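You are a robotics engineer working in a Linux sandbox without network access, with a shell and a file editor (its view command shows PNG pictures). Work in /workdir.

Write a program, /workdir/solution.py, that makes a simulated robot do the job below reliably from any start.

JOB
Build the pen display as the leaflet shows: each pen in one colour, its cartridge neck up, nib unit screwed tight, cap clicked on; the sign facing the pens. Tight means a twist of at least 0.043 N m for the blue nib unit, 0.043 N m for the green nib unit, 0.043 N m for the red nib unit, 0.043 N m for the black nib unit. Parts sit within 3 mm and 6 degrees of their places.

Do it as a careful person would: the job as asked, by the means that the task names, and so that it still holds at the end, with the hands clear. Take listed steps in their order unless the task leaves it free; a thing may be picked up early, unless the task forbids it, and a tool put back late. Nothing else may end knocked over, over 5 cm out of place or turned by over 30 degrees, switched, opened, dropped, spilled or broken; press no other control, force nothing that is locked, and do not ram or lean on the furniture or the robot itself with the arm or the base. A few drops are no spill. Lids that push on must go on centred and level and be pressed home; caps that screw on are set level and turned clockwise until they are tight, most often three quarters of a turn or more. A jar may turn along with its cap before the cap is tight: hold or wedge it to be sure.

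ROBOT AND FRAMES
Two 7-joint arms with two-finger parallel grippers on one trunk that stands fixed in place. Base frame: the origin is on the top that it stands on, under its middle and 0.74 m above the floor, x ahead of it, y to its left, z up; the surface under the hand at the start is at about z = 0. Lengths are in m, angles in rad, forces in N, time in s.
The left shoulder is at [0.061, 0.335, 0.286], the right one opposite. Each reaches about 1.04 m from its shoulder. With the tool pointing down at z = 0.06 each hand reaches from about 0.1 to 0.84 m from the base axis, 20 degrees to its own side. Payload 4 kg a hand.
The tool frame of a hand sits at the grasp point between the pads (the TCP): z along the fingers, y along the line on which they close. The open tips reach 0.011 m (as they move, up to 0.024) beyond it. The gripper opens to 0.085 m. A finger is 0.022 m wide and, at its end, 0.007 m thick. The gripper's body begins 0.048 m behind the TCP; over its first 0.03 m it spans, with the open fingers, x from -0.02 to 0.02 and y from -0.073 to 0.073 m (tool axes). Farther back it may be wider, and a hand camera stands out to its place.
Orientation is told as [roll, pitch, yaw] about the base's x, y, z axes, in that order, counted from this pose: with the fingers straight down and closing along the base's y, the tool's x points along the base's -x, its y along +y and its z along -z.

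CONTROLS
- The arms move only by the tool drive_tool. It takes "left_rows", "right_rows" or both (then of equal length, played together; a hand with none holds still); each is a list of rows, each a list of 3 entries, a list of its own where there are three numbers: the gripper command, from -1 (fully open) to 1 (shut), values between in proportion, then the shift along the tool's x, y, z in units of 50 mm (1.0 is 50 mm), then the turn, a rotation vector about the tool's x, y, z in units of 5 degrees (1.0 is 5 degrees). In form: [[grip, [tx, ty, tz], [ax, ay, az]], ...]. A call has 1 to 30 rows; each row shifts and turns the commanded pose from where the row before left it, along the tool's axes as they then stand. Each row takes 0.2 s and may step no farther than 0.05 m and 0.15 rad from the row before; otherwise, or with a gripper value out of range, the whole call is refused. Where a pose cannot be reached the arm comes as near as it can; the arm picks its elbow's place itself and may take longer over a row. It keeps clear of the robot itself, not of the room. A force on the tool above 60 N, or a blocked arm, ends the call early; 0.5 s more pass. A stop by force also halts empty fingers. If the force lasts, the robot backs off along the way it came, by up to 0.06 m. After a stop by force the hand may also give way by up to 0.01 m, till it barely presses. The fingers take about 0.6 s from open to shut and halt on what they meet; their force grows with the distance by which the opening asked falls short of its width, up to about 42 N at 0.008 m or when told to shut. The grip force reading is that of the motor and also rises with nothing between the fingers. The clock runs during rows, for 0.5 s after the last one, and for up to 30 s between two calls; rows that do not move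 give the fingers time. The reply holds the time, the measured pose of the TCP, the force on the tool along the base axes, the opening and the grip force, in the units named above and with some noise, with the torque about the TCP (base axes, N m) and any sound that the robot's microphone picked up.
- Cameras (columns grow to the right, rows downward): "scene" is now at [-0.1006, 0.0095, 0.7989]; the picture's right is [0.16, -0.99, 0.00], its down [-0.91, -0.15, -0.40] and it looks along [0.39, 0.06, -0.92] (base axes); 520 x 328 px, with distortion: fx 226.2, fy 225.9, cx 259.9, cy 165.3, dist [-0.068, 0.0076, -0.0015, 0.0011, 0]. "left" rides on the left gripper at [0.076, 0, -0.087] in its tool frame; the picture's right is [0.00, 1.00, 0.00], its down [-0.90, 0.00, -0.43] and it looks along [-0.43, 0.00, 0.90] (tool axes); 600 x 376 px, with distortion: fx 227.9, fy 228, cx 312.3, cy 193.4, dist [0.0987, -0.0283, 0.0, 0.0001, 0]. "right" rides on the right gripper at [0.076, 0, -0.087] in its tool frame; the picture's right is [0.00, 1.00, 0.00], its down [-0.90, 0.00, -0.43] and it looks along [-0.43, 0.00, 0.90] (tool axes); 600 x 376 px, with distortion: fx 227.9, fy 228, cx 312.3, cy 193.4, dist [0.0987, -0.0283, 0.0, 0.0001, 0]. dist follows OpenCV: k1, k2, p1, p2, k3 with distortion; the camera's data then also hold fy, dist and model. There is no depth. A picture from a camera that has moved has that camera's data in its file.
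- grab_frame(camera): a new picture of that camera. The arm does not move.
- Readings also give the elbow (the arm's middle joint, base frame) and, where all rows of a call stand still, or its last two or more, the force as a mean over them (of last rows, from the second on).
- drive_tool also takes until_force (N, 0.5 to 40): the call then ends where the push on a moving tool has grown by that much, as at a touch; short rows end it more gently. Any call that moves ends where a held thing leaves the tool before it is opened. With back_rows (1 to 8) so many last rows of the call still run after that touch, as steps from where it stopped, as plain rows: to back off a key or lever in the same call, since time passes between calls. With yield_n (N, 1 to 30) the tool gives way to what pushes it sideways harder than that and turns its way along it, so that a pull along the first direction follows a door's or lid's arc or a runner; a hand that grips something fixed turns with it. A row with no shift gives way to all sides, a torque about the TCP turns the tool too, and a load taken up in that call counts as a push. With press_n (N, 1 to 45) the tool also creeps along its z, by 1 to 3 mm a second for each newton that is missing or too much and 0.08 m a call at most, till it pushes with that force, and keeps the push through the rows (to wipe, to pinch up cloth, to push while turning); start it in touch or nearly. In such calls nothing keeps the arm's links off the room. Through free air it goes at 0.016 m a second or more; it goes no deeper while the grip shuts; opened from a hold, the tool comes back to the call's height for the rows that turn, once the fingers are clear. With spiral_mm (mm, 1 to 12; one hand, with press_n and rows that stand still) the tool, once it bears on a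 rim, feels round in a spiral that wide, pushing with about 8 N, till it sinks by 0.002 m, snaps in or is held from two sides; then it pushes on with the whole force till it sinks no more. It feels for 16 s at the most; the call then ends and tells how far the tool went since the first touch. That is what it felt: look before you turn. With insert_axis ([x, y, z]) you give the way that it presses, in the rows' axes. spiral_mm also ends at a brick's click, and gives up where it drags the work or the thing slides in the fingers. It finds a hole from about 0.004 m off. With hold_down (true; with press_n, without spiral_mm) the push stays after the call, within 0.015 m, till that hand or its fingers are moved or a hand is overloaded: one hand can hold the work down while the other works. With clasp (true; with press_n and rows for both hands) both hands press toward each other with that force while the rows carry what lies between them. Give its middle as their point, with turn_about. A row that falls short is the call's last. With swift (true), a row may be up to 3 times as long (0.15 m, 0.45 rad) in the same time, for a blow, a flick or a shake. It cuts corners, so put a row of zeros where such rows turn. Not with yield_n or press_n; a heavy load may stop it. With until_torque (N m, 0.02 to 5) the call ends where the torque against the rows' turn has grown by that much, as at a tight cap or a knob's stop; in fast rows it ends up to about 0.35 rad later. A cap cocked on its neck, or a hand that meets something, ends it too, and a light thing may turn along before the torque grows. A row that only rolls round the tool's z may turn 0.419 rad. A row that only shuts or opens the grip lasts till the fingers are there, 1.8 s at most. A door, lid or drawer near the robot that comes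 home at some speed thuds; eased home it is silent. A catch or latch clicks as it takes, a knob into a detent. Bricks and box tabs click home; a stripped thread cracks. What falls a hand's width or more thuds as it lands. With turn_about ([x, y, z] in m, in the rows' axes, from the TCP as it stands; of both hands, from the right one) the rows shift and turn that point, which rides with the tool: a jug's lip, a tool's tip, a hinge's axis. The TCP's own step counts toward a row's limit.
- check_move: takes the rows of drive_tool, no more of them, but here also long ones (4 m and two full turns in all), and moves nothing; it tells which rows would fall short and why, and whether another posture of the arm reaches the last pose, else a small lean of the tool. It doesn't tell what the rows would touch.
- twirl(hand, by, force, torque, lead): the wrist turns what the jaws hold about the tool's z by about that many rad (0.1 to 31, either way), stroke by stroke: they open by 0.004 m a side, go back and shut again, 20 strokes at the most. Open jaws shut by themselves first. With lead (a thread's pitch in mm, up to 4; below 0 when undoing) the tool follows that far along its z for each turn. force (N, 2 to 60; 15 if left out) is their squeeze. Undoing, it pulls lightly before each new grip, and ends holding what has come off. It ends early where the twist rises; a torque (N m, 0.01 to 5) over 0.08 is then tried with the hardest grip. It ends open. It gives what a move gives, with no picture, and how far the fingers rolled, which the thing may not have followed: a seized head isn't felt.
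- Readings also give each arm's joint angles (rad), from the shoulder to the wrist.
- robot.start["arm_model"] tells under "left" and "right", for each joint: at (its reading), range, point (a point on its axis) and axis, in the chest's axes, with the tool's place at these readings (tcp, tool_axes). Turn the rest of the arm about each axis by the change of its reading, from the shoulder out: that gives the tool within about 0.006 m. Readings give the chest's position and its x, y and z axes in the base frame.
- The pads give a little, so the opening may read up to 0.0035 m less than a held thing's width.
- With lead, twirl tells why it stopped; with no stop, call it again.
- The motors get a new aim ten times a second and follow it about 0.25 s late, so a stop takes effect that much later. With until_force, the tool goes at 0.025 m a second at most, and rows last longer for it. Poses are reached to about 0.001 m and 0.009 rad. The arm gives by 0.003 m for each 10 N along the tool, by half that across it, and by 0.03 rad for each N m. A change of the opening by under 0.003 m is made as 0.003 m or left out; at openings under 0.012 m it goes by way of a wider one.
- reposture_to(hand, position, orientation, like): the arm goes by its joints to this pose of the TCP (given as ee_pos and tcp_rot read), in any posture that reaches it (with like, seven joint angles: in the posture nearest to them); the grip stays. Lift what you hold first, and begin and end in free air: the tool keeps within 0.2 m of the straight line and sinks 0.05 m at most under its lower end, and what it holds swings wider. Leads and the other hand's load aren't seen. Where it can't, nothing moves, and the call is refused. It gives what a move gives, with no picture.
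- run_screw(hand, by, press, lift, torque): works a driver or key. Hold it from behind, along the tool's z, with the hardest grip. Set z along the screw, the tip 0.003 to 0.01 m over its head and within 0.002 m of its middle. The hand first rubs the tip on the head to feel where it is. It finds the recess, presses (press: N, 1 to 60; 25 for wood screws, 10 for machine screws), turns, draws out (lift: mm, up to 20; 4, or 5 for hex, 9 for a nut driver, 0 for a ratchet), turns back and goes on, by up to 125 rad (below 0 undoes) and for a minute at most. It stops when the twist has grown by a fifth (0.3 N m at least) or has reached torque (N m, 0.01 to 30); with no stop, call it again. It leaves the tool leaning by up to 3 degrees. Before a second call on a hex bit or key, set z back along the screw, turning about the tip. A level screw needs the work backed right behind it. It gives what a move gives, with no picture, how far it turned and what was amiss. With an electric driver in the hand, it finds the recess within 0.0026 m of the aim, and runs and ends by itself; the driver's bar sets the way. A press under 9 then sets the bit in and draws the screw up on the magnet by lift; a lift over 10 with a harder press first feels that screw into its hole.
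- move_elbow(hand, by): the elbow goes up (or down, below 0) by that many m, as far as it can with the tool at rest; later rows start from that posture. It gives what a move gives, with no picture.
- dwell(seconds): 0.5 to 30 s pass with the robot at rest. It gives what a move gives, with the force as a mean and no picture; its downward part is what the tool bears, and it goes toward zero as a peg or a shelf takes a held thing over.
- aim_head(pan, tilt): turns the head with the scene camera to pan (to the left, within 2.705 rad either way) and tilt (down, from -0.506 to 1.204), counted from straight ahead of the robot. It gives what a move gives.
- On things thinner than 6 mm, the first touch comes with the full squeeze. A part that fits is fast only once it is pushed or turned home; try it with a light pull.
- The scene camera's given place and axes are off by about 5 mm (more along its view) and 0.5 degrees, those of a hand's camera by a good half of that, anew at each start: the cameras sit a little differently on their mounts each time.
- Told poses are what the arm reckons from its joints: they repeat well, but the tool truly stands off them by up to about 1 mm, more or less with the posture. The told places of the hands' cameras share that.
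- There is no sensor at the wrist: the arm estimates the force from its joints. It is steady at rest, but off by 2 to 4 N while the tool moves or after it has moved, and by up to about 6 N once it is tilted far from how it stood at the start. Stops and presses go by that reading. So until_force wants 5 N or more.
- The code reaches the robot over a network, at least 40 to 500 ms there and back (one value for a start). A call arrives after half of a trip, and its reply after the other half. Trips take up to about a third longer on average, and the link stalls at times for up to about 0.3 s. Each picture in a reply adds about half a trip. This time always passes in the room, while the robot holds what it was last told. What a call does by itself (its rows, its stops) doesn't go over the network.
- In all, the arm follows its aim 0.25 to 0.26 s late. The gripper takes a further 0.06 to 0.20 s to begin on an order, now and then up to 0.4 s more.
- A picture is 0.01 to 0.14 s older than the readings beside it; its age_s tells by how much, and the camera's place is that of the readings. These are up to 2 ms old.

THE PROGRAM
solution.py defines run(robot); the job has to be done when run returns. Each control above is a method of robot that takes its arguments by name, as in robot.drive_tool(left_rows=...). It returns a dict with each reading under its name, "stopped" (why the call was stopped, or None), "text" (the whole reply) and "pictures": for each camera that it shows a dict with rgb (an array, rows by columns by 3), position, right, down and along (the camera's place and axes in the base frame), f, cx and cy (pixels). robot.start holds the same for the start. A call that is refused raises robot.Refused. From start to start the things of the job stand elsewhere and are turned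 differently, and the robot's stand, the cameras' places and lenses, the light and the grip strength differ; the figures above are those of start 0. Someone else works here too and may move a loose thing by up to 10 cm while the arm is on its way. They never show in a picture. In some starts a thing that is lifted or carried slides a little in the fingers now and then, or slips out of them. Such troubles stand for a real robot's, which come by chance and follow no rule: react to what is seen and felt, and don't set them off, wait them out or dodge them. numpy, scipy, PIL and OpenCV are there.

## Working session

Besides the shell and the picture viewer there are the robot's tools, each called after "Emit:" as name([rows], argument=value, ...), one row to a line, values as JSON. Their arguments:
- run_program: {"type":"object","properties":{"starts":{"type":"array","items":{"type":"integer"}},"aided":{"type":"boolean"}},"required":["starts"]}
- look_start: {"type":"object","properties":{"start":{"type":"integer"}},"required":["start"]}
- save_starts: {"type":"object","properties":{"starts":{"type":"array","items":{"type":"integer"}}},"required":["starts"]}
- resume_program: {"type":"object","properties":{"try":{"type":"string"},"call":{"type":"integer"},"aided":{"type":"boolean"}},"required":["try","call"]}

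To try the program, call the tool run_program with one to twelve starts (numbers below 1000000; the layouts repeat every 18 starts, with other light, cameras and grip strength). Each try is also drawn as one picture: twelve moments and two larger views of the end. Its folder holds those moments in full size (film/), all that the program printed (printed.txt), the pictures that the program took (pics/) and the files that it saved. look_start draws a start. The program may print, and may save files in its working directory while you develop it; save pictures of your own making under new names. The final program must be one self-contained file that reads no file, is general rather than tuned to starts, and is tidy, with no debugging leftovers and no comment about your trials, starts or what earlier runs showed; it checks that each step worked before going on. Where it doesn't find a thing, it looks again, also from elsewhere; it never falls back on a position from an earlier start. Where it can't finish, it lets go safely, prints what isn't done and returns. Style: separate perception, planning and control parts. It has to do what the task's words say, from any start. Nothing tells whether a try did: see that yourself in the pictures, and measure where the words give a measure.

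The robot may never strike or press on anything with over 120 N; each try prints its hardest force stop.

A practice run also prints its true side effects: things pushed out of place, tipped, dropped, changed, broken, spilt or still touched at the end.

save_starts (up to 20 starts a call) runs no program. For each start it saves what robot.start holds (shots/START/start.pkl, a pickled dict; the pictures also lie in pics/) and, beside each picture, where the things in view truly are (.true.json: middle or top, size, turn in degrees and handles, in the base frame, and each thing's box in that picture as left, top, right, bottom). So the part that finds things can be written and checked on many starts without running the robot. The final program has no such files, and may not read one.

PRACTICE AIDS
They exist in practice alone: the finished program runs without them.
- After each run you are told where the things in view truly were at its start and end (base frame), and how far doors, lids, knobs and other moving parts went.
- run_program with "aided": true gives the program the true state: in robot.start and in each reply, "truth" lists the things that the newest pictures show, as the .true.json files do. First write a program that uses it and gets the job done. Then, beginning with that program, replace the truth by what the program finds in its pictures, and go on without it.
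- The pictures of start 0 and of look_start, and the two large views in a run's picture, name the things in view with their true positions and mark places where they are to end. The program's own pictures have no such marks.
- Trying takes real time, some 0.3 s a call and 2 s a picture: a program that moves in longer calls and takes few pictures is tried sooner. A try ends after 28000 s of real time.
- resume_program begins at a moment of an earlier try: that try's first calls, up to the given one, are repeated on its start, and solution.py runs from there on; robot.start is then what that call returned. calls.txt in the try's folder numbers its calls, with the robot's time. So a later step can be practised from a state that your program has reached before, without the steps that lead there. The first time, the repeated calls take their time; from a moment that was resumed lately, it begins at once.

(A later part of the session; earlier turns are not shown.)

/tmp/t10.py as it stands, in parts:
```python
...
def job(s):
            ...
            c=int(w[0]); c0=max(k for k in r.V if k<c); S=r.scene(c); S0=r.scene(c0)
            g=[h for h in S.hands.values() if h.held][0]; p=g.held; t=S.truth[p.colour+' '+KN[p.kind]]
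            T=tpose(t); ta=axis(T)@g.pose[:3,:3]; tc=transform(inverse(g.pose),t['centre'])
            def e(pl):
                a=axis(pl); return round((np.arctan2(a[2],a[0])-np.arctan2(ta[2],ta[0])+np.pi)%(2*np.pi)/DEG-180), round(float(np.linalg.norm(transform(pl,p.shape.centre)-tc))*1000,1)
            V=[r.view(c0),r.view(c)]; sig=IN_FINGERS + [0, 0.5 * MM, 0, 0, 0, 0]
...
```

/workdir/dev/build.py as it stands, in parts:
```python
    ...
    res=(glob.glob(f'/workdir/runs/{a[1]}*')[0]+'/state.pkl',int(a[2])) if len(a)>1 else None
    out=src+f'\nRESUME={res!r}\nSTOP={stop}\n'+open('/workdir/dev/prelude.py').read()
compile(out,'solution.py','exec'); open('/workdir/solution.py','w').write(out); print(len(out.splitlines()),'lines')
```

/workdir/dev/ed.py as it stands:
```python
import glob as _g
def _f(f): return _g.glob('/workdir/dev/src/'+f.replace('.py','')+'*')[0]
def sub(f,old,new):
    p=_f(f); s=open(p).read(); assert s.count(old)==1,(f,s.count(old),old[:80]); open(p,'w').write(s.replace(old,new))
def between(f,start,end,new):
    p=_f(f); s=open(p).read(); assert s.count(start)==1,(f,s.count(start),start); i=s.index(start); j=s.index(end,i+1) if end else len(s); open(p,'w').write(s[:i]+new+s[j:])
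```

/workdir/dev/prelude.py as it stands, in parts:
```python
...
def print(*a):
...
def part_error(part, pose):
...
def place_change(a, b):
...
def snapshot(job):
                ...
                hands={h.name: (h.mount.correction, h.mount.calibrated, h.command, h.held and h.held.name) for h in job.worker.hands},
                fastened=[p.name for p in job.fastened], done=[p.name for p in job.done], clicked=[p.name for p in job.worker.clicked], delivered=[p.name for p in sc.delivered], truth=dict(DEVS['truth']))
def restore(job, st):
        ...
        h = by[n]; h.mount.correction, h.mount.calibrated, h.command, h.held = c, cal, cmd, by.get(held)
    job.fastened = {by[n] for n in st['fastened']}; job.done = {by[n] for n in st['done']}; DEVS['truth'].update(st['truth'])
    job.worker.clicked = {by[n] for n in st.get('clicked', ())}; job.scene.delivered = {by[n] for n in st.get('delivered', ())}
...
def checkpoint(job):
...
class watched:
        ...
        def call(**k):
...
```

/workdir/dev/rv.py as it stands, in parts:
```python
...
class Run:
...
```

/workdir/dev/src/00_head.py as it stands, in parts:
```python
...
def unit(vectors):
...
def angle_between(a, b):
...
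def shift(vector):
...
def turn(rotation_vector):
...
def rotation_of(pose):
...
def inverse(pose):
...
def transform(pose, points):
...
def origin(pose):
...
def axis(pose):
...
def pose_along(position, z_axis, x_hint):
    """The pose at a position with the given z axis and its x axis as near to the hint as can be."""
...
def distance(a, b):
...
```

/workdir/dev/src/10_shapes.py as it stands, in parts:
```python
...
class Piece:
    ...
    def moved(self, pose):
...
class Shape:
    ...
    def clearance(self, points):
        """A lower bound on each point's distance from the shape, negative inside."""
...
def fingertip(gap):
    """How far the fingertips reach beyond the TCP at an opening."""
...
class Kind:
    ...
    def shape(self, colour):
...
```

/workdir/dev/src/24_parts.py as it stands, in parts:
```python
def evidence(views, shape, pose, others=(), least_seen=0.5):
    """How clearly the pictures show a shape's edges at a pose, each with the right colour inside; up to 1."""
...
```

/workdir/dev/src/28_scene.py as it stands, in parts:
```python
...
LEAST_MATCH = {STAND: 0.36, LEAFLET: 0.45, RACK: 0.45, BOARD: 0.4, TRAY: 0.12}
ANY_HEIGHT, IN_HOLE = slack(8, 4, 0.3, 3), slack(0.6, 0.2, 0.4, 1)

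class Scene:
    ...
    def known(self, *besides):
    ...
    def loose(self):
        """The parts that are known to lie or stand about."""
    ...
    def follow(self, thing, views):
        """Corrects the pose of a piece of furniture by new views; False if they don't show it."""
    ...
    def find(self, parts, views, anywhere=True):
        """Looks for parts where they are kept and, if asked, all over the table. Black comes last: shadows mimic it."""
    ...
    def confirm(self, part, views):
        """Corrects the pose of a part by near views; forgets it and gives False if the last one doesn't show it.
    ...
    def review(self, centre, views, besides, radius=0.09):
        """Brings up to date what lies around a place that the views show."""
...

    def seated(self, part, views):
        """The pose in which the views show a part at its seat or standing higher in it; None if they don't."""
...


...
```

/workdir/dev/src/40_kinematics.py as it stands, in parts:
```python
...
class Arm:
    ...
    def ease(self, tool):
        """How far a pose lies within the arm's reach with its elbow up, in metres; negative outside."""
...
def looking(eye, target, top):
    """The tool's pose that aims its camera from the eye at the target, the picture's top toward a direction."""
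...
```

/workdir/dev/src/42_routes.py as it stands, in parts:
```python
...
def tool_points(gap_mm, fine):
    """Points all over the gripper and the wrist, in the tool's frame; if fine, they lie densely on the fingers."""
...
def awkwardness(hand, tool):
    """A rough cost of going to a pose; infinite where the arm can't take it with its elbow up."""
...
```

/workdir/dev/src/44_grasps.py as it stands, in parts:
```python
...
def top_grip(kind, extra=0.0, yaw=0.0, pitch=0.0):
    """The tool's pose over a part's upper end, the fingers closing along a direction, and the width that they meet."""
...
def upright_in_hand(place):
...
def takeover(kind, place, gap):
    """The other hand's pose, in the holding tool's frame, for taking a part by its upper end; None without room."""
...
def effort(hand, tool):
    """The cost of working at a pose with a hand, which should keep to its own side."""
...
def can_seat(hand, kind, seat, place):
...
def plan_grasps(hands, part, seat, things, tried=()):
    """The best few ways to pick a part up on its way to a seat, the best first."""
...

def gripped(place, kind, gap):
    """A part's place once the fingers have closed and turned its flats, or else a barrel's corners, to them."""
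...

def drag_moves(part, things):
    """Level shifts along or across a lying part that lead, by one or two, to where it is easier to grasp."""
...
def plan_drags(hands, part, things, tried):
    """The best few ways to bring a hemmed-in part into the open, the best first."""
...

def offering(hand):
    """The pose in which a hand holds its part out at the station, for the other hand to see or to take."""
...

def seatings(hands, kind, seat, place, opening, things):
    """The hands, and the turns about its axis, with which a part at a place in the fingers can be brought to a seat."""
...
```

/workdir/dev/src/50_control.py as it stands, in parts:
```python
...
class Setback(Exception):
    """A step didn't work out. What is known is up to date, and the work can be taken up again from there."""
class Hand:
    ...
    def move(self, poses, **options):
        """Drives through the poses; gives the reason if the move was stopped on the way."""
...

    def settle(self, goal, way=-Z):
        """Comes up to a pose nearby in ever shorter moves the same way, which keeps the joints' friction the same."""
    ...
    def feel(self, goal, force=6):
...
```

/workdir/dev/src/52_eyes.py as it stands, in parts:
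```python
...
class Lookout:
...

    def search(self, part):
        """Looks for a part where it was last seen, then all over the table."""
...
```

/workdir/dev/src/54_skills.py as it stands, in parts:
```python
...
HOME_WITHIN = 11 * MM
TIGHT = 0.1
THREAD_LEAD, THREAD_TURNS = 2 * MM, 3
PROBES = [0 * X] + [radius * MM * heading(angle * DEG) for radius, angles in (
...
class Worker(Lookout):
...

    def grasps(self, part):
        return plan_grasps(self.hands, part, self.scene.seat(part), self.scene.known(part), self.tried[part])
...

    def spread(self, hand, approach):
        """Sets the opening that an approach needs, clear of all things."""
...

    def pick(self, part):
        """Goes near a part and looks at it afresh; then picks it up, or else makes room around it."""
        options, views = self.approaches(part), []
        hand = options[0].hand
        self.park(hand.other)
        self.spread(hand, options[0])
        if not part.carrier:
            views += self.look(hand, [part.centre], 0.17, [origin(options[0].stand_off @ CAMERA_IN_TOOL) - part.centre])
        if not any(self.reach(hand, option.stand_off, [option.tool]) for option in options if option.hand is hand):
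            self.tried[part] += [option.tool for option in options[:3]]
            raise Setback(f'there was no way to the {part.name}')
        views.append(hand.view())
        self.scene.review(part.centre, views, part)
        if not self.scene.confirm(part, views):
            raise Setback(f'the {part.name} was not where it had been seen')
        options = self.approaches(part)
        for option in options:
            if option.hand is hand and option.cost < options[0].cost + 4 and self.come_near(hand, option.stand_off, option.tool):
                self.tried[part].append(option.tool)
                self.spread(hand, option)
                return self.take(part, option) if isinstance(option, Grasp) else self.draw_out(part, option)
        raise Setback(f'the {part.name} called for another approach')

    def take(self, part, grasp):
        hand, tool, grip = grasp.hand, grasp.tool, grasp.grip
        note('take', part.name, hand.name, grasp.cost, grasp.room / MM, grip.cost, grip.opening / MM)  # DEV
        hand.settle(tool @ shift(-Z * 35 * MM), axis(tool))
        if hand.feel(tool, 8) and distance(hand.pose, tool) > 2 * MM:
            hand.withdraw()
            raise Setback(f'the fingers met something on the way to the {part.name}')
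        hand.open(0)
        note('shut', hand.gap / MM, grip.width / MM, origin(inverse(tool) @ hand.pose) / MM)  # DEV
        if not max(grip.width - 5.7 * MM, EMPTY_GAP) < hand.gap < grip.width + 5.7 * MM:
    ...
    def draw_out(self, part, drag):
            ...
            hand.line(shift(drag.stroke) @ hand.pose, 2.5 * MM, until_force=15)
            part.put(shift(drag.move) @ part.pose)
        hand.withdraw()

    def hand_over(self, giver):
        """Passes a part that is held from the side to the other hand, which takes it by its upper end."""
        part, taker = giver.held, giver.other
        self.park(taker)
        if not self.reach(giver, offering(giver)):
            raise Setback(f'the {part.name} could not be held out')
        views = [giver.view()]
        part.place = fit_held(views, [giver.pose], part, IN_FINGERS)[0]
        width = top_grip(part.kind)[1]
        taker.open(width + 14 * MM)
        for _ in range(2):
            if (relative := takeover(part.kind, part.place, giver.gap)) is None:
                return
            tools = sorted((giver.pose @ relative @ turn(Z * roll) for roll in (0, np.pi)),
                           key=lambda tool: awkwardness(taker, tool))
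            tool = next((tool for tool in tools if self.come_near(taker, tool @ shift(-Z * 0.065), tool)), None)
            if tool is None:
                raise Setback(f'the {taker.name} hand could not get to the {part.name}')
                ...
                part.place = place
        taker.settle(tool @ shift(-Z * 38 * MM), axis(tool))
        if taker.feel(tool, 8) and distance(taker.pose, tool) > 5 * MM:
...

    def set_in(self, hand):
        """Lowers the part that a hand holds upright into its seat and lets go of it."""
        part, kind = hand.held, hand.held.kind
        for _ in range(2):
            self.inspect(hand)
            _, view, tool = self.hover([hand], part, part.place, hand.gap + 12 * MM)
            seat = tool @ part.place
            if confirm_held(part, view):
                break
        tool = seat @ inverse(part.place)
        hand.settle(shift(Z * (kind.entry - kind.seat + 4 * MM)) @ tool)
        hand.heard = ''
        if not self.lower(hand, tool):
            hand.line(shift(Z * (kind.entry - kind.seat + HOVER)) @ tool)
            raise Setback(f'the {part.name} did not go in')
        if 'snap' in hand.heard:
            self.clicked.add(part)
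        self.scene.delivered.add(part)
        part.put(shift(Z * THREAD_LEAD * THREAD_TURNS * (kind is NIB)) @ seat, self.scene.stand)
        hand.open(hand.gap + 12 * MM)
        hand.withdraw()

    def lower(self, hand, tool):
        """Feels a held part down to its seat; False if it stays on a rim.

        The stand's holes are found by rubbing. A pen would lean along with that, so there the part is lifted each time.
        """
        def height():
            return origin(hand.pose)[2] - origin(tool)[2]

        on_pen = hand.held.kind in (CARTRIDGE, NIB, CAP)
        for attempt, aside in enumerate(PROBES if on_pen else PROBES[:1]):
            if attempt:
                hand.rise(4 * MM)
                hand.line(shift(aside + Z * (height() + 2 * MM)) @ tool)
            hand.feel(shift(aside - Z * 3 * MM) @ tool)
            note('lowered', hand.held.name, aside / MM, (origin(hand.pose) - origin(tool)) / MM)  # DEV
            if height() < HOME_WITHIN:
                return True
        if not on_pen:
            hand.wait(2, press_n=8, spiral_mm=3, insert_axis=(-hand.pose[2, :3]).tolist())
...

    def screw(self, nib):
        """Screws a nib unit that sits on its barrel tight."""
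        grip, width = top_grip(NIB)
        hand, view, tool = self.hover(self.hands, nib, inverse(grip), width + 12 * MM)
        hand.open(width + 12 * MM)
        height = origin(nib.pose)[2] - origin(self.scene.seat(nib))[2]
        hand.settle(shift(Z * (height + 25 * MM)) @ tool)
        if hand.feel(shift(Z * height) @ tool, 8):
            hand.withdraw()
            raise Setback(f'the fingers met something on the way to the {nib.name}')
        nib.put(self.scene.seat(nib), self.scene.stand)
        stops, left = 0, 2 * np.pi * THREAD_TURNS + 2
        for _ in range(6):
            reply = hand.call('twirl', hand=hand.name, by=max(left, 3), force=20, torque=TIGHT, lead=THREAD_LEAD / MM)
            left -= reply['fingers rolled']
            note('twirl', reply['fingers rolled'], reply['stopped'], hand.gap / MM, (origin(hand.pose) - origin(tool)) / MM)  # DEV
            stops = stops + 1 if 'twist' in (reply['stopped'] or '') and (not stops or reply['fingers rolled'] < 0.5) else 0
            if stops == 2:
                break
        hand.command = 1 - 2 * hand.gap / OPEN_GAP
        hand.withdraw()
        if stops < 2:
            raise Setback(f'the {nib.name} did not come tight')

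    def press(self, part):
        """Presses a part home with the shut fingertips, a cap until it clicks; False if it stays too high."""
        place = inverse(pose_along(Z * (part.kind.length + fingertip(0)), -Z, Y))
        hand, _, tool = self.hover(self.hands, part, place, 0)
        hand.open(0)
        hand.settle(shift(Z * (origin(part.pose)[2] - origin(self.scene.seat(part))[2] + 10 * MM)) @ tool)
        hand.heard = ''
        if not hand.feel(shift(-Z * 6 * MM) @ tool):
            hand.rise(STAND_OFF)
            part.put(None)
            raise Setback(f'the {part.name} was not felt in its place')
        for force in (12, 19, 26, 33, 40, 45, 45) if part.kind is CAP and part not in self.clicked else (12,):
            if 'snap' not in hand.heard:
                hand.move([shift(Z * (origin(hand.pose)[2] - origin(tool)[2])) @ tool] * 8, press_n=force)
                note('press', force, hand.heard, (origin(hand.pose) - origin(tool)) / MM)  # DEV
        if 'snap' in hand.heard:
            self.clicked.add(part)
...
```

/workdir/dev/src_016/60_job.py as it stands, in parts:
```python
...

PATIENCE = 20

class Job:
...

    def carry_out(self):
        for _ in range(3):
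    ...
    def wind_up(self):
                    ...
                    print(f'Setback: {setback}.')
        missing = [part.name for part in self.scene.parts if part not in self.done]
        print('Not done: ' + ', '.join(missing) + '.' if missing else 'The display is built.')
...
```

```bash
cd /workdir; export OMP_NUM_THREADS=1 OPENBLAS_NUM_THREADS=1; sed -i "s/t=S.truth\[p.colour+' '+KN\[p.kind\]\]/t=S.truth.get(p.colour+' '+KN[p.kind],dict(centre=np.zeros(3),yaw=0,tilt=0))/; s/a=axis(pl); return /a=axis(pl); return (round(np.arctan2(a[2],abs(a[0]))\/DEG),) if np.linalg.norm(tc)>.06 else (/; s/\*1000,1)$/*1000,1))/" /tmp/t10.py; python /tmp/t10.py
```

```text
2 389 black nib unit: prior (76, 0.8) old (77, 1.6) 0.66 new (76, 1.6) 0.66 0.4s
2 474 green nib unit: prior (70, 0.9) old (69, 0.5) 0.56 new (66, 1.9) 0.48 0.4s
2 605 blue nib unit: prior (8, 3.1) old (14, 13.3) 0.44 new (17, 1.1) 0.56 0.3s
2 622 blue nib unit: prior (23, 13.0) old (34, 2.4) 0.41 new (30, 11.2) 0.40 0.3s
2 711 red nib unit: prior (-58, 1.4) old (-57, 0.7) 0.64 new (-56, 0.5) 0.65 0.3s
2 853 green cap: prior (52, 0.9) old (55, 1.2) 0.65 new (55, 1.1) 0.64 0.3s
2 936 black cap: prior (67, 0.6) old (69, 1.1) 0.60 new (69, 1.2) 0.66 0.3s
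2 1046 red cap: prior (25, 0.9) old (24, 0.4) 0.72 new (24, 0.4) 0.72 0.3s
3 374 blue nib unit: prior (-84, 0.7) old (-83, 0.8) 0.57 new (-84, 1.1) 0.51 0.4s
3 439 green nib unit: prior (-23, 0.5) old (-22, 1.5) 0.55 new (-22, 1.4) 0.56 0.3s
3 502 black nib unit: prior (0,) old (6,) 0.62 new (1,) 0.67 0.3s
3 619 red nib unit: prior (-3, 0.7) old (1, 1.6) 0.40 new (4, 2.5) 0.37 0.3s
3 799 red cap: prior (-25, 0.8) old (-24, 1.1) 0.77 new (-24, 1.2) 0.80 0.3s
3 862 blue cap: prior (-64, 1.4) old (-64, 1.2) 0.70 new (-64, 1.1) 0.69 0.3s
3 949 black cap: prior (0,) old (-1,) 0.56 new (-1,) 0.56 0.3s
5 435 black nib unit: prior (0,) old (7,) 0.42 new (5,) 0.42 0.3s
5 499 blue nib unit: prior (71, 1.9) old (70, 1.9) 0.39 new (67, 3.0) 0.36 0.3s
5 577 red nib unit: prior (18, 2.4) old (46, 10.1) 0.37 new (22, 2.0) 0.32 0.3s
5 594 red nib unit: prior (46, 9.8) old (42, 9.3) 0.52 new (41, 9.1) 0.52 0.3s
5 609 red nib unit: prior (45, 10.4) old (30, 4.5) 0.45 new (43, 10.2) 0.41 0.3s
6 417 red nib unit: prior (0,) old (5,) 0.52 new (4,) 0.57 0.3s
6 481 green nib unit: prior (-103, 0.6) old (-103, 0.6) 0.53 new (-103, 2.1) 0.57 0.3s
6 559 blue nib unit: prior (-69, 0.7) old (-71, 1.4) 0.40 new (-71, 0.8) 0.47 0.3s
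6 650 black nib unit: prior (71, 0.8) old (74, 1.5) 0.62 new (74, 1.4) 0.60 0.3s
6 724 blue cap: prior (19, 0.9) old (23, 1.6) 0.66 new (23, 1.0) 0.75 0.3s
6 789 red cap: prior (87, 0.7) old (87, 0.5) 0.76 new (87, 0.4) 0.76 0.3s
6 856 green cap: prior (89, 2.2) old (90, 1.3) 0.70 new (90, 1.5) 0.72 0.3s
6 935 black cap: prior (0, 0.9) old (-1, 0.8) 0.73 new (-1, 0.7) 0.73 0.3s
6 1064 purple ink bottle: prior (84, 1.4) old (76, 0.3) 0.44 new (78, 0.4) 0.45 0.5s
9 382 black nib unit: prior (0,) old (-3,) 0.55 new (0,) 0.47 0.3s
9 446 red nib unit: prior (-46, 1.9) old (-46, 0.5) 0.67 new (-46, 0.4) 0.67 0.3s
9 535 blue nib unit: prior (-2, 1.6) old (-2, 1.7) 0.40 new (-1, 5.5) 0.44 0.3s
10 416 blue nib unit: prior (-83, 1.4) old (-82, 1.8) 0.45 new (-82, 1.8) 0.46 0.3s
10 479 black nib unit: prior (0,) old (3,) 0.40 new (1,) 0.40 0.3s
10 573 red nib unit: prior (103, 2.4) old (113, 1.9) 0.51 new (111, 1.4) 0.56 0.3s
10 691 green nib unit: prior (22, 0.8) old (16, 1.5) 0.56 new (20, 0.8) 0.57 0.3s
10 775 black nib unit: prior (118, 1.4) old (120, 2.9) 0.52 new (119, 0.7) 0.52 0.3s
10 896 red cap: prior (-11, 0.9) old (-12, 1.4) 0.61 new (-12, 0.9) 0.71 0.3s
10 962 black cap: prior (-35, 1.4) old (-33, 0.9) 0.77 new (-33, 0.7) 0.74 0.3s
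10 1050 green cap: prior (19, 0.9) old (21, 0.3) 0.65 new (21, 0.2) 0.65 0.3s
10 1157 blue cap: prior (81, 1.8) old (80, 1.1) 0.74 new (79, 1.2) 0.74 0.3s
10 1263 purple ink bottle: prior (33, 2.1) old (28, 0.8) 0.46 new (29, 1.0) 0.45 0.5s
11 430 blue nib unit: prior (3, 0.3) old (8, 2.3) 0.54 new (6, 1.1) 0.58 0.3s
11 550 red nib unit: prior (75, 1.0) old (79, 1.8) 0.56 new (77, 1.7) 0.58 0.3s
11 638 black nib unit: prior (65, 2.0) old (64, 2.2) 0.63 new (63, 2.2) 0.61 0.3s
11 970 green nib unit: prior (-2, 1.1) old (-3, 0.5) 0.57 new (-2, 0.7) 0.54 0.3s
```

```bash
cd /workdir; grep -h " press " runs/01[3-6]*/log.txt | grep snap | awk '{print $4}' | sort -n | uniq -c; grep -h -B3 "press.*snap" runs/016_start6/log.txt | cut -c1-120 | head -24; grep -h "lowered .* cap" runs/016*/log.txt | awk '{print $NF}' | tr -d ']' | sort -n | tr '\n' ' '; echo; grep -h "lowered .* nib" runs/016*/log.txt | awk '{print $NF}' | tr -d ']' | sort -n | tr '\n' ' '; echo;  grep -h "twirl" runs/016_start6/log.txt | cut -c1-200 | head; grep -h "heard" runs/016*/log.txt | sed 's/.*heard/heard/' | sort | uniq -c
```

```text
      1 12
      1 15
      9 19
      2 25
      5 26
      1 33
      1 35
 762 1731.8 press 12  [ 0.36 -0.21  0.06]
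 763 1734.1 press 19  [ 0.36 -1.11 -0.14]
 764 1736.3   ! left drive_tool  ['heard: snap']
 764 1736.3 press 26 snap [-0.04 -1.71 -1.14]
--
 827 1839.3    settle [ 0.02 -0.37 -0.42] [-0.06  0.18 -0.01]
 829 1843.8 press 12  [ 0.72 -1.07  0.08]
 830 1846.0   ! left drive_tool  ['heard: snap']
 830 1846.0 press 19 snap [ 0.72 -0.47 -0.82]
--
 894 1950.0 press 12  [ 0.25 -2.12  0.63]
 895 1952.3 press 19  [ 0.95 -1.02  0.33]
 896 1954.6   ! left drive_tool  ['heard: snap']
 896 1954.6 press 26 snap [ 0.75 -1.42 -0.77]
--
 974 2090.2    settle [-0.37 -0.14  0.78] [ 0.14  0.03 -0.17]
 976 2094.6 press 12  [ 0.03 -0.94  0.28]
 977 2096.9   ! left drive_tool  ['heard: snap']
 977 2096.9 press 19 snap [ 0.63 -1.14 -1.02]
-0.14  0.97 0.98 0.99 1.07 1.33 1.38 1.44 1.58 1.69 1.77 1.82 1.86 1.97 2.66 16.26 16.36 16.36 16.46 16.46 17.07 17.58 17.93 
    5.05 5.39 5.64 5.83 5.92 6.04 6.04 6.12 6.17 6.26 6.32 6.54 6.56 6.86 6.97 7.21 7.32 7.38 7.38 7.45 7.78 7.79 
 455  900.9 twirl 17.80 None 19.20 [0.93 1.14 2.22]
 456  923.7 twirl 1.29 the twist at the wrist rose to the torque asked for 19.50 [1.13 0.14 1.62]
 457  935.5 twirl 0.21 the twist at the wrist rose to the torque asked for 19.20 [1.13 0.34 1.52]
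 519 1097.7 twirl 17.98 None 19.50 [0.21 1.92 1.61]
 520 1120.2 twirl 1.19 the twist at the wrist rose to the torque asked for 19.20 [0.01 1.72 1.51]
 521 1131.5 twirl 0.16 the twist at the wrist rose to the torque asked for 19.20 [-0.19  1.52  1.31]
 597 1320.0 twirl 17.98 None 19.20 [ 0.37 -0.34  2.21]
 598 1341.6 twirl 0.73 the twist at the wrist rose to the torque asked for 19.20 [0.47 0.16 1.71]
 599 1353.1 twirl 0.04 the twist at the wrist rose to the torque asked for 19.20 [0.77 0.26 1.61]
 687 1567.9 twirl 17.63 None 19.20 [0.78 1.79 1.15]
     16 heard: snap']
      2 heard: thud']
```

```bash
cd /workdir; export OMP_NUM_THREADS=1 OPENBLAS_NUM_THREADS=1; cat > /tmp/e4.py <<'E'
exec(open('/workdir/dev/ed.py').read())
between('28_scene','    def seated(',None,'''    def shows_seated(self, part, views):
        """Whether the views show a part at its seat, where it may lean a little."""
        others = self.known(part)
        pose = fit(views, part.shape, self.seat(part), LEANING_IN_SEAT, others, (6, 4, 2.5, 1.5, 1.5))[0]
        score = evidence(views, part.shape, pose, others, 0.25)
        note('seated', part.name, score, origin(inverse(self.seat(part)) @ pose) / MM, angle_between(axis(pose), Z) / DEG)  # DEV
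        return score > FAINT


IN_FINGERS = np.array([3 * MM, 0.5 * MM, 3 * MM, 0.4 * DEG, 8 * DEG, 0.5 * DEG])
ACROSS_FINGERS = np.array([0.5 * MM, 2 * MM, 1 * MM, 4 * DEG, 0.5 * DEG, 0.5 * DEG])
PADS = 15 * MM * Z
SLIPS = sorted(((abs(x) / 200 + abs(z) / 300 + abs(pitch) / 400, np.array([x * MM, 0, z * MM, 0, pitch * DEG, 0]))
                for x in (0, 5, -5) for z in (0, 5, -5, 10, -10) for pitch in (0, 6, -6, 12, -12, 20, -20, 30, -30)),
               key=lambda slip: slip[0])


def centred(place, kind):
    """A place in the fingers as their grip makes it: midway between the pads and, unless clearly askew, along them."""
    along = axis(place) if abs(axis(place)[1]) > 1.5 * DEG and not kind.flats else axis(place) * [1, 0, 1]
    length = (PADS - origin(place)) @ axis(place)
    pads = (origin(place) + length * axis(place)) * [1, 0, 1]
    return pose_along(pads - length * unit(along), along, place[:3, 0])


def fit_held(view, tool, part, sigmas, slips=SLIPS):
    """A part's place in the fingers and its score, from a view and the tool's pose. Slips are tried at their cost."""
    best = (part.place, -1.0)
    for cost, slip in slips:
        if best[1] > 0.65 - cost:
            break
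        place = fit([view], part.shape, nudged(part.place, PADS, slip), sigmas, (), (6, 4, 2.5, 1.5, 1.5), [tool])[0]
        score = evidence([view], part.shape, tool @ place, least_seen=0.15) - cost
        best = max(best, (place, score), key=lambda match: match[1])
    return best


def confirm_held(part, view):
    """Corrects a part's sideways place in the fingers by the hand's own camera; False if it seems to have slid."""
    tool = part.carrier.pose
    place = fit([view], part.shape, part.place, IN_FINGERS * [1, 2, 0.2, 3, 1, 1], (), (5, 3, 2, 1.5), [tool])[0]
    seen, expected = (view.project(transform(pose, part.shape.pieces[0].bottom)) for pose in (tool @ place, part.pose))
    across_end = seen[seen[:, 1].argmin()] + [[0, 1.5], [0, -1.5]]
    end = max(-np.diff(sample(view.likeness(material), across_end))[0] for material in part.shape.materials[:2])
    note('own view', softened(end), (seen - expected).mean(0), place_change(part.place, place))  # DEV
    if np.abs((seen - expected).mean(0)).max() > 3 or part.colour in PENS and softened(end) < 0.2:
        return False
    part.place = shift((origin(place) - origin(part.place)) * Y) @ part.place
    return True
''')
sub('28_scene','ANY_HEIGHT, IN_HOLE = slack(8, 4, 0.3, 3), slack(0.6, 0.2, 0.4, 1)','ANY_HEIGHT, IN_HOLE, LEANING_IN_SEAT = slack(8, 4, 0.3, 3), slack(0.6, 0.2, 0.4, 1), slack(2, 1, 3, 1)')

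between('44_grasps','def gripped(','def drag_moves','''def gripped(place, kind, gap, sense=1):
    """A part's place once the fingers have closed and turned its flats to them.

    A barrel that keeps the fingers wider than its flats do sits turned between them, in one sense or the other.
    """
    place = pose_along(origin(place) * [1, 0, 1], axis(place) * [1, 0, 1], Y if place[1, 0] > 0 else -Y)
    twist = np.interp(gap / MM, [17.4, 18.2, 19, 19.3], [0, 9, 16, 30]) * DEG if kind is BARREL else 0
    return place @ turn(Z * sense * twist)


''')
between('44_grasps','def offering(','def seatings','''def showing(hand):
    """The pose in which a hand holds its part out at the station for the other hand's camera."""
    return pose_along(STATION, [0, -hand.side, -1], X) @ shift(-origin(hand.held.place))


def offering(hand):
    """The pose in which a hand that holds a part from the side points it at the other hand."""
    place = hand.held.place
    lean = np.arccos(-axis(place)[2]) / 2
    inward = np.array([0, -hand.side * np.sin(lean), -np.cos(lean)])
    return pose_along(STATION, inward, np.sign(axis(place)[0]) * Z) @ shift(-origin(place))


def corner_first(seat, side, tilt, across, along, height):
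    """A pose of the sign that is tilted about a lower corner and shifted from its seat; in degrees and millimetres."""
    corner = side * Y * SIGN.shape(*SIGN.colours).high[1]
    return (seat @ shift(corner + np.array([across, side * along, height]) * MM) @ turn(-side * X * tilt * DEG)
            @ shift(-corner))


''')

between('52_eyes','    def search(',None,'''    def look_around(self, place):
        """Looks at a bit of the table from several sides, for the parts that are missing or have moved."""
        hand = self.nearest_hand(place)
        if not hand.held:
            hand.open(OPEN_GAP)
        views = self.look(hand, np.add(place[:2], [(0, 0), (0, 0.04), (0, -0.04), (0, 0)]), 0.23)
        self.scene.review(np.r_[place[:2], 0], views, None, 0.15)
        self.scene.find([part for part in self.scene.parts if part.place is None], views)

    def search(self, part):
        """Looks for a part where it was last seen, then all over the table; False if it isn't found."""
        places = [] if part.last_seen is None else [part.last_seen[:2]]
        for place in places + sorted(SWEEP, key=lambda place: np.linalg.norm(place - places[0]) if places else 0):
            if part.place is None:
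                self.look_around(place)
        return part.place is not None

    def look_across(self, hand):
        """Measures with the other camera, looking across the fingers, how a part sits in a hand; gives the view."""
        part, viewer = hand.held, hand.other
        self.park(viewer)
        if not self.reach(hand, showing(hand)):
            raise Setback(f'the {part.name} could not be held out')
        target = transform(part.pose, Z * min(part.kind.top_grip, part.kind.length * 0.8) / 2)
        eyes = [target + unit([0, -hand.side, 1]) * (part.shape.high[1] + away) for away in (0.16, 0.18, 0.21)]
        if not any(self.reach(viewer, looking(eye, target, top)) for eye in eyes for top in (X, X + Z)):
            raise Setback(f'the {part.name} could not be looked at')
        view = viewer.view()
        place, score = fit_held(view, hand.pose, part, IN_FINGERS)
        note('inspect', part.name, score, place_change(part.place, place), part_error(part, hand.pose @ place))  # DEV
        if score < FAINT:
            raise Setback(f'the {part.name} was not made out in the fingers')
        part.place = centred(place, part.kind)
        return view

    def inspect(self, hand):
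        """Measures how a part sits upright in a hand, looking across the fingers and then along them.

        In the second view the fingers centre the part, so it shows by how much the two arms disagree.
        """
        part, first, tool = hand.held, self.look_across(hand), hand.pose
        if not self.reach(hand, tool @ turn(-Z * np.sign(tool[2, 1]) * 90 * DEG)):
            return
        seen, score = fit_held(hand.other.view(), hand.pose, part, ACROSS_FINGERS, SLIPS[:1])
        place = centred(seen, part.kind)
        note('inspect2', score, place_change(place, seen), place_change(part.place, place))  # DEV
        if score > FAINT and distance(seen, place) < 3 * MM:
            part.place, disagreement = place, shift(origin(hand.pose @ seen) - origin(hand.pose @ place))
            part.place = centred(fit_held(first, disagreement @ tool, part, IN_FINGERS, SLIPS[:1])[0], part.kind)
''')

between('54_skills','    def grasps(self','    def spread(','''    def grasps(self, part, *ignored):
        return plan_grasps(self.hands, part, self.scene.seat(part), self.scene.known(part, *ignored), self.tried[part])

    def approaches(self, part, *ignored):
        """The best grasps of a part or, if it is hemmed in, every so often the best ways to draw it out."""
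        grasps = self.grasps(part, *ignored)
        cramped = not grasps or grasps[0].room < SNUG and len(self.tried[part]) % 3
        if cramped and axis(part.pose)[2] < 0.5 and part.kind is not SIGN:
            return plan_drags(self.hands, part, self.scene.known(part, *ignored), self.tried[part]) or grasps
        return grasps

    def in_the_way(self, part):
        """A loose neighbour that is easy to take away and makes a part hard to get at; None if there is none."""
        def trouble(*ignored):
            return min((option.cost + 3 * isinstance(option, Drag) for option in self.approaches(part, *ignored)),
                       default=np.inf)

        def roomy(thing):
            return any(grasp.room >= SNUG for grasp in self.grasps(thing)[:1])

        if roomy(part):
            return None
        near = [other for other in self.scene.loose() if other is not part and other.kind is not SIGN
                and np.linalg.norm(other.centre - part.centre) < 0.07 and roomy(other)]
        troubles = {None: trouble() - 3, **{other: trouble(other) for other in near}} if near else {None: 0}
        return min(troubles, key=troubles.get)

''')
between('54_skills','    def pick(','    def take(','''    def pick(self, part):
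        """Goes near a part and looks at it afresh; then picks it up, or else makes room around it."""
        options, views = self.approaches(part), []
        if not options:
            self.look_around(part.centre)
            raise Setback(f'no way was found to take hold of the {part.name}')
        hand = options[0].hand
        self.park(hand.other)
        self.spread(hand, options[0])
        if not part.carrier:
            views += self.look(hand, [part.centre], 0.17, [origin(options[0].stand_off @ CAMERA_IN_TOOL) - part.centre])
        if not any(self.reach(hand, option.stand_off, [option.tool]) for option in options if option.hand is hand):
            self.tried[part] += [option.tool for option in options if option.hand is hand][:4]
            raise Setback(f'there was no way to the {part.name}')
        views.append(hand.view())
        self.scene.review(part.centre, views, part)
        if not self.scene.confirm(part, views):
            self.look_around(part.last_seen)
            raise Setback(f'the {part.name} was not where it had been seen')
        options = self.approaches(part)
        for option in options:
            handy = option.hand is hand and option.cost < options[0].cost + 4
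            if handy and self.come_near(hand, option.stand_off, option.tool):
                self.tried[part].append(option.tool)
                self.spread(hand, option)
                return self.take(part, option) if isinstance(option, Grasp) else self.draw_out(part, option)
        raise Setback(f'the {part.name} called for another approach')

''')
sub('54_skills','''            hand.withdraw()
            raise Setback(f'the fingers did not close on the {part.name}')''','''            hand.withdraw()
            part.put(None)
            self.look_around(part.last_seen)
            raise Setback(f'the fingers did not close on the {part.name}')''')
sub('54_skills','''            part.put(shift(drag.move) @ part.pose)
        hand.withdraw()
''','''            part.put(shift(drag.move / 2) @ part.pose)
        hand.withdraw()
        part.put(None)
        self.look_around(part.last_seen)
''')
between('54_skills','        part, taker = giver.held, giver.other','        taker.settle(','''        part, taker = giver.held, giver.other
        self.look_across(giver)
        if (relative := takeover(part.kind, part.place, giver.gap)) is None:
            return
        width = top_grip(part.kind)[1]
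        taker.withdraw()
        taker.open(width + 14 * MM)
        if not self.reach(giver, offering(giver)):
            raise Setback(f'the {part.name} could not be held out')
        tools = sorted((giver.pose @ relative @ turn(Z * roll) for roll in (0, np.pi)),
                       key=lambda tool: awkwardness(taker, tool))
        tool = next((tool for tool in tools if self.reach(taker, tool @ shift(-Z * 0.065), [tool])), None)
        if tool is None:
            raise Setback(f'the {taker.name} hand could not get to the {part.name}')
''')
between('54_skills','    def set_in(','    def screw(','''    def set_in(self, hand):
        """Lowers the part that a hand holds upright into its seat and lets go of it."""
        part, kind = hand.held, hand.held.kind
        part.place = gripped(part.place, kind, hand.gap, (-1) ** len(self.tried[part]))
        for _ in range(3):
            self.inspect(hand)
            _, view, tool = self.hover([hand], part, part.place, hand.gap + 12 * MM)
            seat = tool @ part.place
            if confirm_held(part, view):
                break
        tool, hand.heard = seat @ inverse(part.place), ''
        self.tried[part].append(tool)
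        if kind is SIGN:
            self.lower_into_slot(hand, tool)
        else:
            hand.settle(shift(Z * (kind.entry - kind.seat + 4 * MM)) @ tool)
            (self.lower_into_hole if kind in (BARREL, BOTTLE) else self.lower_onto_pen)(hand, tool)
        if hand.above(tool) > HOME_WITHIN:
            hand.rise(kind.entry - kind.seat + HOVER - hand.above(tool))
            raise Setback(f'the {part.name} did not go in')
        if 'snap' in hand.heard:
            self.clicked.add(part)
        self.scene.delivered.add(part)
        part.put(shift(Z * THREAD_LEAD * THREAD_TURNS * (kind is NIB)) @ seat, self.scene.stand)
        hand.open(hand.gap + 12 * MM)
        hand.withdraw()

    @staticmethod
    def lower_into_hole(hand, tool):
        """Feels a part down into a hole of the stand, and rubs round for the hole if it lands on the rim."""
        hand.feel(shift(-Z * 3 * MM) @ tool)
        note('lowered', hand.held.name, (origin(hand.pose) - origin(tool)) / MM, hand.gap / MM)  # DEV
        if hand.above(tool) > HOME_WITHIN:
            hand.wait(2, press_n=8, spiral_mm=3, insert_axis=(-hand.pose[2, :3]).tolist())
            note('spiral', (origin(hand.pose) - origin(tool)) / MM)  # DEV

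    @staticmethod
    def lower_onto_pen(hand, tool):
        """Feels a part down onto a pen. The pen would lean along with rubbing, so the part is lifted between tries."""
        for attempt, aside in enumerate(PROBES):
            if attempt:
                hand.rise(4 * MM)
                hand.line(shift(aside + Z * (hand.above(tool) + 2 * MM)) @ tool)
            hand.feel(shift(aside - Z * 3 * MM) @ tool)
            note('lowered', hand.held.name, aside / MM, (origin(hand.pose) - origin(tool)) / MM)  # DEV
            if hand.above(tool) < HOME_WITHIN:
                break

    def lower_into_slot(self, hand, tool):
        """Leads the sign into its slot by one lower corner, and levels it with that corner at the slot's end."""
        def at(*way):
            return corner_first(tool @ sign.place, *way) @ inverse(sign.place)

        def room(pose):
            return min(hand.arm.ease(pose), clearance(transform(pose, tool_points(3, False)), self.scene.known(sign), 0.03))

        sign = hand.held
        side = max((1, -1), key=lambda side: room(at(side, 15, 0, -8, 15)))
        hand.settle(at(side, 15, 0, -8, 26))
        for across in (0, 0.9, -0.9, 1.8, -1.8, 2.7, -2.7, 3.6, -3.6):
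            if across:
                hand.rise(4 * MM)
                hand.line(at(side, 15, across, -8, 27))
            hand.feel(at(side, 15, across, -8, 14))
            note('corner', side, across, (origin(hand.pose) - origin(at(side, 15, 0, -8, 0))) / MM)  # DEV
            if hand.above(at(side, 15, across, -8, 14)) < 4 * MM:
                levelling = zip((12, 9, 6, 4, 2, 0), (-5, -2, 0, 1, 1.5, 1.5))
                hand.move([at(side, tilt, across, along, 14) for tilt, along in levelling], until_force=12)
                note('levelled', (origin(hand.pose) - origin(tool)) / MM, rotation_of(inverse(tool) @ hand.pose) / DEG)  # DEV
                hand.feel(at(side, 0, across, 0.5, -3), 8)
                note('lowered', (origin(hand.pose) - origin(tool)) / MM)  # DEV
                break

''')
between('54_skills','    def screw(',None,'''    def screw(self, nib):
        """Screws a nib unit that sits on its barrel tight: until the twist has risen twice in a row."""
        grip, width = top_grip(NIB)
        hand, _, tool = self.hover(self.hands, nib, inverse(grip), width + 12 * MM)
        hand.open(width + 12 * MM)
        height = origin(nib.pose)[2] - origin(self.scene.seat(nib))[2]
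        hand.settle(shift(Z * (height + 25 * MM)) @ tool)
        if hand.feel(shift(Z * height) @ tool, 8) and hand.above(tool) > height + 3 * MM:
            hand.withdraw()
            raise Setback(f'the fingers met something on the way to the {nib.name}')
        nib.put(self.scene.seat(nib), self.scene.stand)
        stops, left = 0, 2 * np.pi * THREAD_TURNS + 2
        for _ in range(6):
            reply = hand.call('twirl', hand=hand.name, by=max(left, 3), force=20, torque=TIGHT, lead=THREAD_LEAD / MM)
            rolled, twisted = reply['fingers rolled'], 'twist' in (reply['stopped'] or '')
            note('twirl', rolled, reply['stopped'], hand.gap / MM, (origin(hand.pose) - origin(tool)) / MM)  # DEV
            left, stops = left - rolled, (stops + 1 if rolled < 0.5 else 1) * twisted
            if stops == 2 or hand.gap < width + 4 * MM:
                break
        hand.command = 1 - 2 * hand.gap / OPEN_GAP
        hand.withdraw()
        if hand.gap < width + 4 * MM:
            nib.put(None)
        if stops < 2:
            raise Setback(f'the {nib.name} did not come tight')

    def press(self, part):
        """Feels for a part's top with the shut fingertips and presses it home, a cap until it clicks."""
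        place = inverse(pose_along(Z * (part.kind.length + fingertip(0)), -Z, Y))
        hand, _, tool = self.hover(self.hands, part, place, 0)
        hand.open(0)
        hand.settle(shift(Z * (HOME_WITHIN + 3 * MM)) @ tool)
        hand.heard = ''
        if not hand.feel(shift(-Z * 6 * MM) @ tool):
            hand.rise(STAND_OFF)
            part.put(None)
            raise Setback(f'the {part.name} was not felt in its place')
        clicks = part.kind is CAP and part not in self.clicked
        for force in CLICK_FORCES if clicks else CLICK_FORCES[:1]:
            if 'snap' not in hand.heard and (clicks or hand.above(tool) > 2 * MM):
                hand.move([shift(Z * hand.above(tool)) @ tool] * 8, press_n=force)
                note('press', force, hand.heard, (origin(hand.pose) - origin(tool)) / MM)  # DEV
        height = hand.above(tool)
        note('pressed', part.name, height / MM)  # DEV
        if 'snap' in hand.heard:
            self.clicked.add(part)
        hand.rise(STAND_OFF)
        if height > 3 * MM or part.kind is CAP and part not in self.clicked:
            raise Setback(f'the {part.name} did not go home')
''')
sub('54_skills','''TIGHT = 0.1
''','''SNUG = 1.5 * MM
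TIGHT = 0.1
CLICK_FORCES = (12, 19, 26, 33, 40, 45, 45)
''')
sub('50_control','''    def settle(''','''    def above(self, pose):
        return origin(self.pose)[2] - origin(pose)[2]

    def settle(''')

between('60_job','PATIENCE = ','    def carry_out','''PATIENCE = 40
OPEN, FASTENED, DOUBTED, DONE = range(4)


class Job:
    """Works through the leaflet's steps in their order, and checks each before the next.

    A part is open until it is fastened in its place, and done once it is seen there. If it isn't seen it is
    doubted, until the fingers have found it there.
    """

    def __init__(self, robot):
        self.worker = Worker(robot)
        self.scene = self.worker.scene
        self.stage = dict.fromkeys(self.scene.parts, OPEN)
        self.effort = dict.fromkeys(self.scene.parts, 0)

    def advance(self, part):
        """Takes the next step toward having a part in its place."""
        worker, hand = self.worker, part.carrier
        if burdened := [other for other in worker.hands if other.held not in (None, part)]:
            worker.set_down(burdened[0])
        elif part.place is None:
            if not worker.search(part):
                self.effort[part] += PATIENCE // 5
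                raise Setback(f'the {part.name} was not found')
        elif part.carrier is self.scene.stand:
            (worker.screw if part.kind is NIB else worker.press)(part)
            self.stage[part] = DONE if self.stage[part] == DOUBTED else FASTENED
        elif hand not in worker.hands:
            worker.pick(worker.in_the_way(part) or part)
        elif upright_in_hand(part.place) and can_seat(hand, part.kind, self.scene.seat(part), part.place):
            worker.set_in(hand)
            self.stage[part] = OPEN if part.kind in (NIB, CAP) and part not in worker.clicked else FASTENED
        elif not upright_in_hand(part.place) and takeover(part.kind, part.place, hand.gap) is not None:
            worker.hand_over(hand)
        else:
            worker.set_down(hand)

    def urgency(self, part):
        """A part in hand or on the stand comes first, then the one that is easiest to grasp."""
        if part.place is None:
            return 30 + 3 * self.effort[part]
        if part.carrier is self.scene.stand or part.carrier in self.worker.hands:
            return -1
        return min((grasp.cost for grasp in self.worker.grasps(part)), default=25) + 3 * max(self.effort[part] - 2, 0)

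    def check(self, parts):
        """Looks at a step's parts from several sides."""
        scene = self.scene
        middle = np.mean([transform(scene.seat(part), part.kind.length * Z) for part in parts], axis=0)
        views = self.worker.look(self.worker.nearest_hand(middle), middle + 0.06 * np.array([Y, -X, -Y]), 0.17)
        if not scene.follow(scene.stand, views):
            self.worker.recover_stand()
            raise Setback('the stand was not where it had been seen')
        for part in parts:
            self.stage[part] = DONE if scene.shows_seated(part, views) else DOUBTED

    def complete(self, kind):
        """Carries out one step of the leaflet; False if the patience with a part has run out."""
        while parts := [part for part in self.scene.parts if part.kind is kind and self.stage[part] != DONE]:
            checkpoint(self)  # DEV
            left = [part for part in parts if self.stage[part] != FASTENED]
            part = min(left, key=self.urgency) if left else parts[0]
            self.effort[part] += 1
            if self.effort[part] > PATIENCE:
                return False
            try:
                note('==', part.name if left else 'check', self.effort[part])  # DEV
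                if left:
                    self.advance(part)
                else:
                    self.check(parts)
            except Setback as setback:
                print(f'Setback: {setback}.')
        return True

''')
sub('60_job','if part not in self.done]','if self.stage[part] != DONE]')
p='/workdir/dev/prelude.py'; s=open(p).read()
s=s.replace("fastened=[p.name for p in job.fastened], done=[p.name for p in job.done],","stage={p.name: v for p, v in job.stage.items()}, tried={p.name: list(v) for p, v in job.worker.tried.items()},")
s=s.replace("job.fastened = {by[n] for n in st['fastened']}; job.done = {by[n] for n in st['done']};","job.stage.update({by[n]: v for n, v in (st.get('stage') or {**dict.fromkeys(st['fastened'], FASTENED), **dict.fromkeys(st['done'], DONE)}).items()}); job.worker.tried.update({by[n]: v for n, v in st.get('tried', {}).items()});")
open(p,'w').write(s)
E
python /tmp/e4.py; cat > /tmp/t11.py <<'E'
exec(open('/workdir/dev/rv.py').read().split("if __name__")[0])
from multiprocessing import Pool
KN = {BARREL: 'pen barrel', CARTRIDGE: 'ink cartridge', NIB: 'nib unit', CAP: 'pen cap', BOTTLE: 'ink bottle'}
def job(s):
    global note
    r=Run(f'016_start{s}'); out=[]; L=[l.split() for l in open(r.dir+'/log.txt')]
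    for w in L:
        if len(w)>4 and w[2]=='inspect':
            c=int(w[0]); S=r.scene(c); g=[h for h in S.hands.values() if h.held][0]; p=g.held
            so=float([x for x in w[3:7] if x[0].isdigit()][0])
            c2=min(k for k in r.V if k>c); old=r.scene(c2).by[p.name].place
            t0=time.time(); pl,sc=fit_held(r.view(c),g.pose,p,IN_FINGERS); dt=time.time()-t0; pl=centred(pl,p.kind)
            d=(origin(pl)-origin(old))/MM
            if np.abs(d).max()>1 or sc<so-.1 or sc<.35: out.append(f'{s} {c} {p.name} old {so} new {sc:.2f} {place_change(old,pl)} {dt:.1f}s')
        if len(w)>4 and w[2]=='seated':
            c=int(w[0]); S=r.scene(c); nm=' '.join(w[3:5]) if w[4] in('barrel','cartridge','cap','sign') else ' '.join(w[3:6]); p=S.by[nm]
            V=[r.view(k) for k in sorted(k for k in r.V if k<=c)[-3:]]; got=[]
            note=lambda *a: got.append(a); S.follow(S.stand,V); S.shows_seated(p,V); a=got[-1]
            if a[2]<.35 or p.kind is SIGN: out.append(f'{s} {c} SEATED {nm} {a[2]:.2f} {a[3]} {a[4]:.1f}')
    return out
with Pool(2) as p: R=sum(p.map(job,[2,3,5,6,9,10,11]),[])
print('\n'.join(R))
E
time python /tmp/t11.py
```

```text
multiprocessing.pool.RemoteTraceback: 
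"""
Traceback (most recent call last):
  File "/tmp/t11.py", line 13, in job
    d=(origin(pl)-origin(old))/MM
                  ~~~~~~^^^^^
  File "/workdir/dev/src/00_head.py", line 68, in origin
    return pose[:3, 3]
           ~~~~^^^^^^^
TypeError: 'NoneType' object is not subscriptable
"""

The above exception was the direct cause of the following exception:

Traceback (most recent call last):
  File "/tmp/t11.py", line 21, in <module>
    with Pool(2) as p: R=sum(p.map(job,[2,3,5,6,9,10,11]),[])
                             ~~~~~^^^^^^^^^^^^^^^^^^^^^^^
TypeError: 'NoneType' object is not subscriptable

real	0m16.298s
user	0m29.709s
sys	0m0.655s
```

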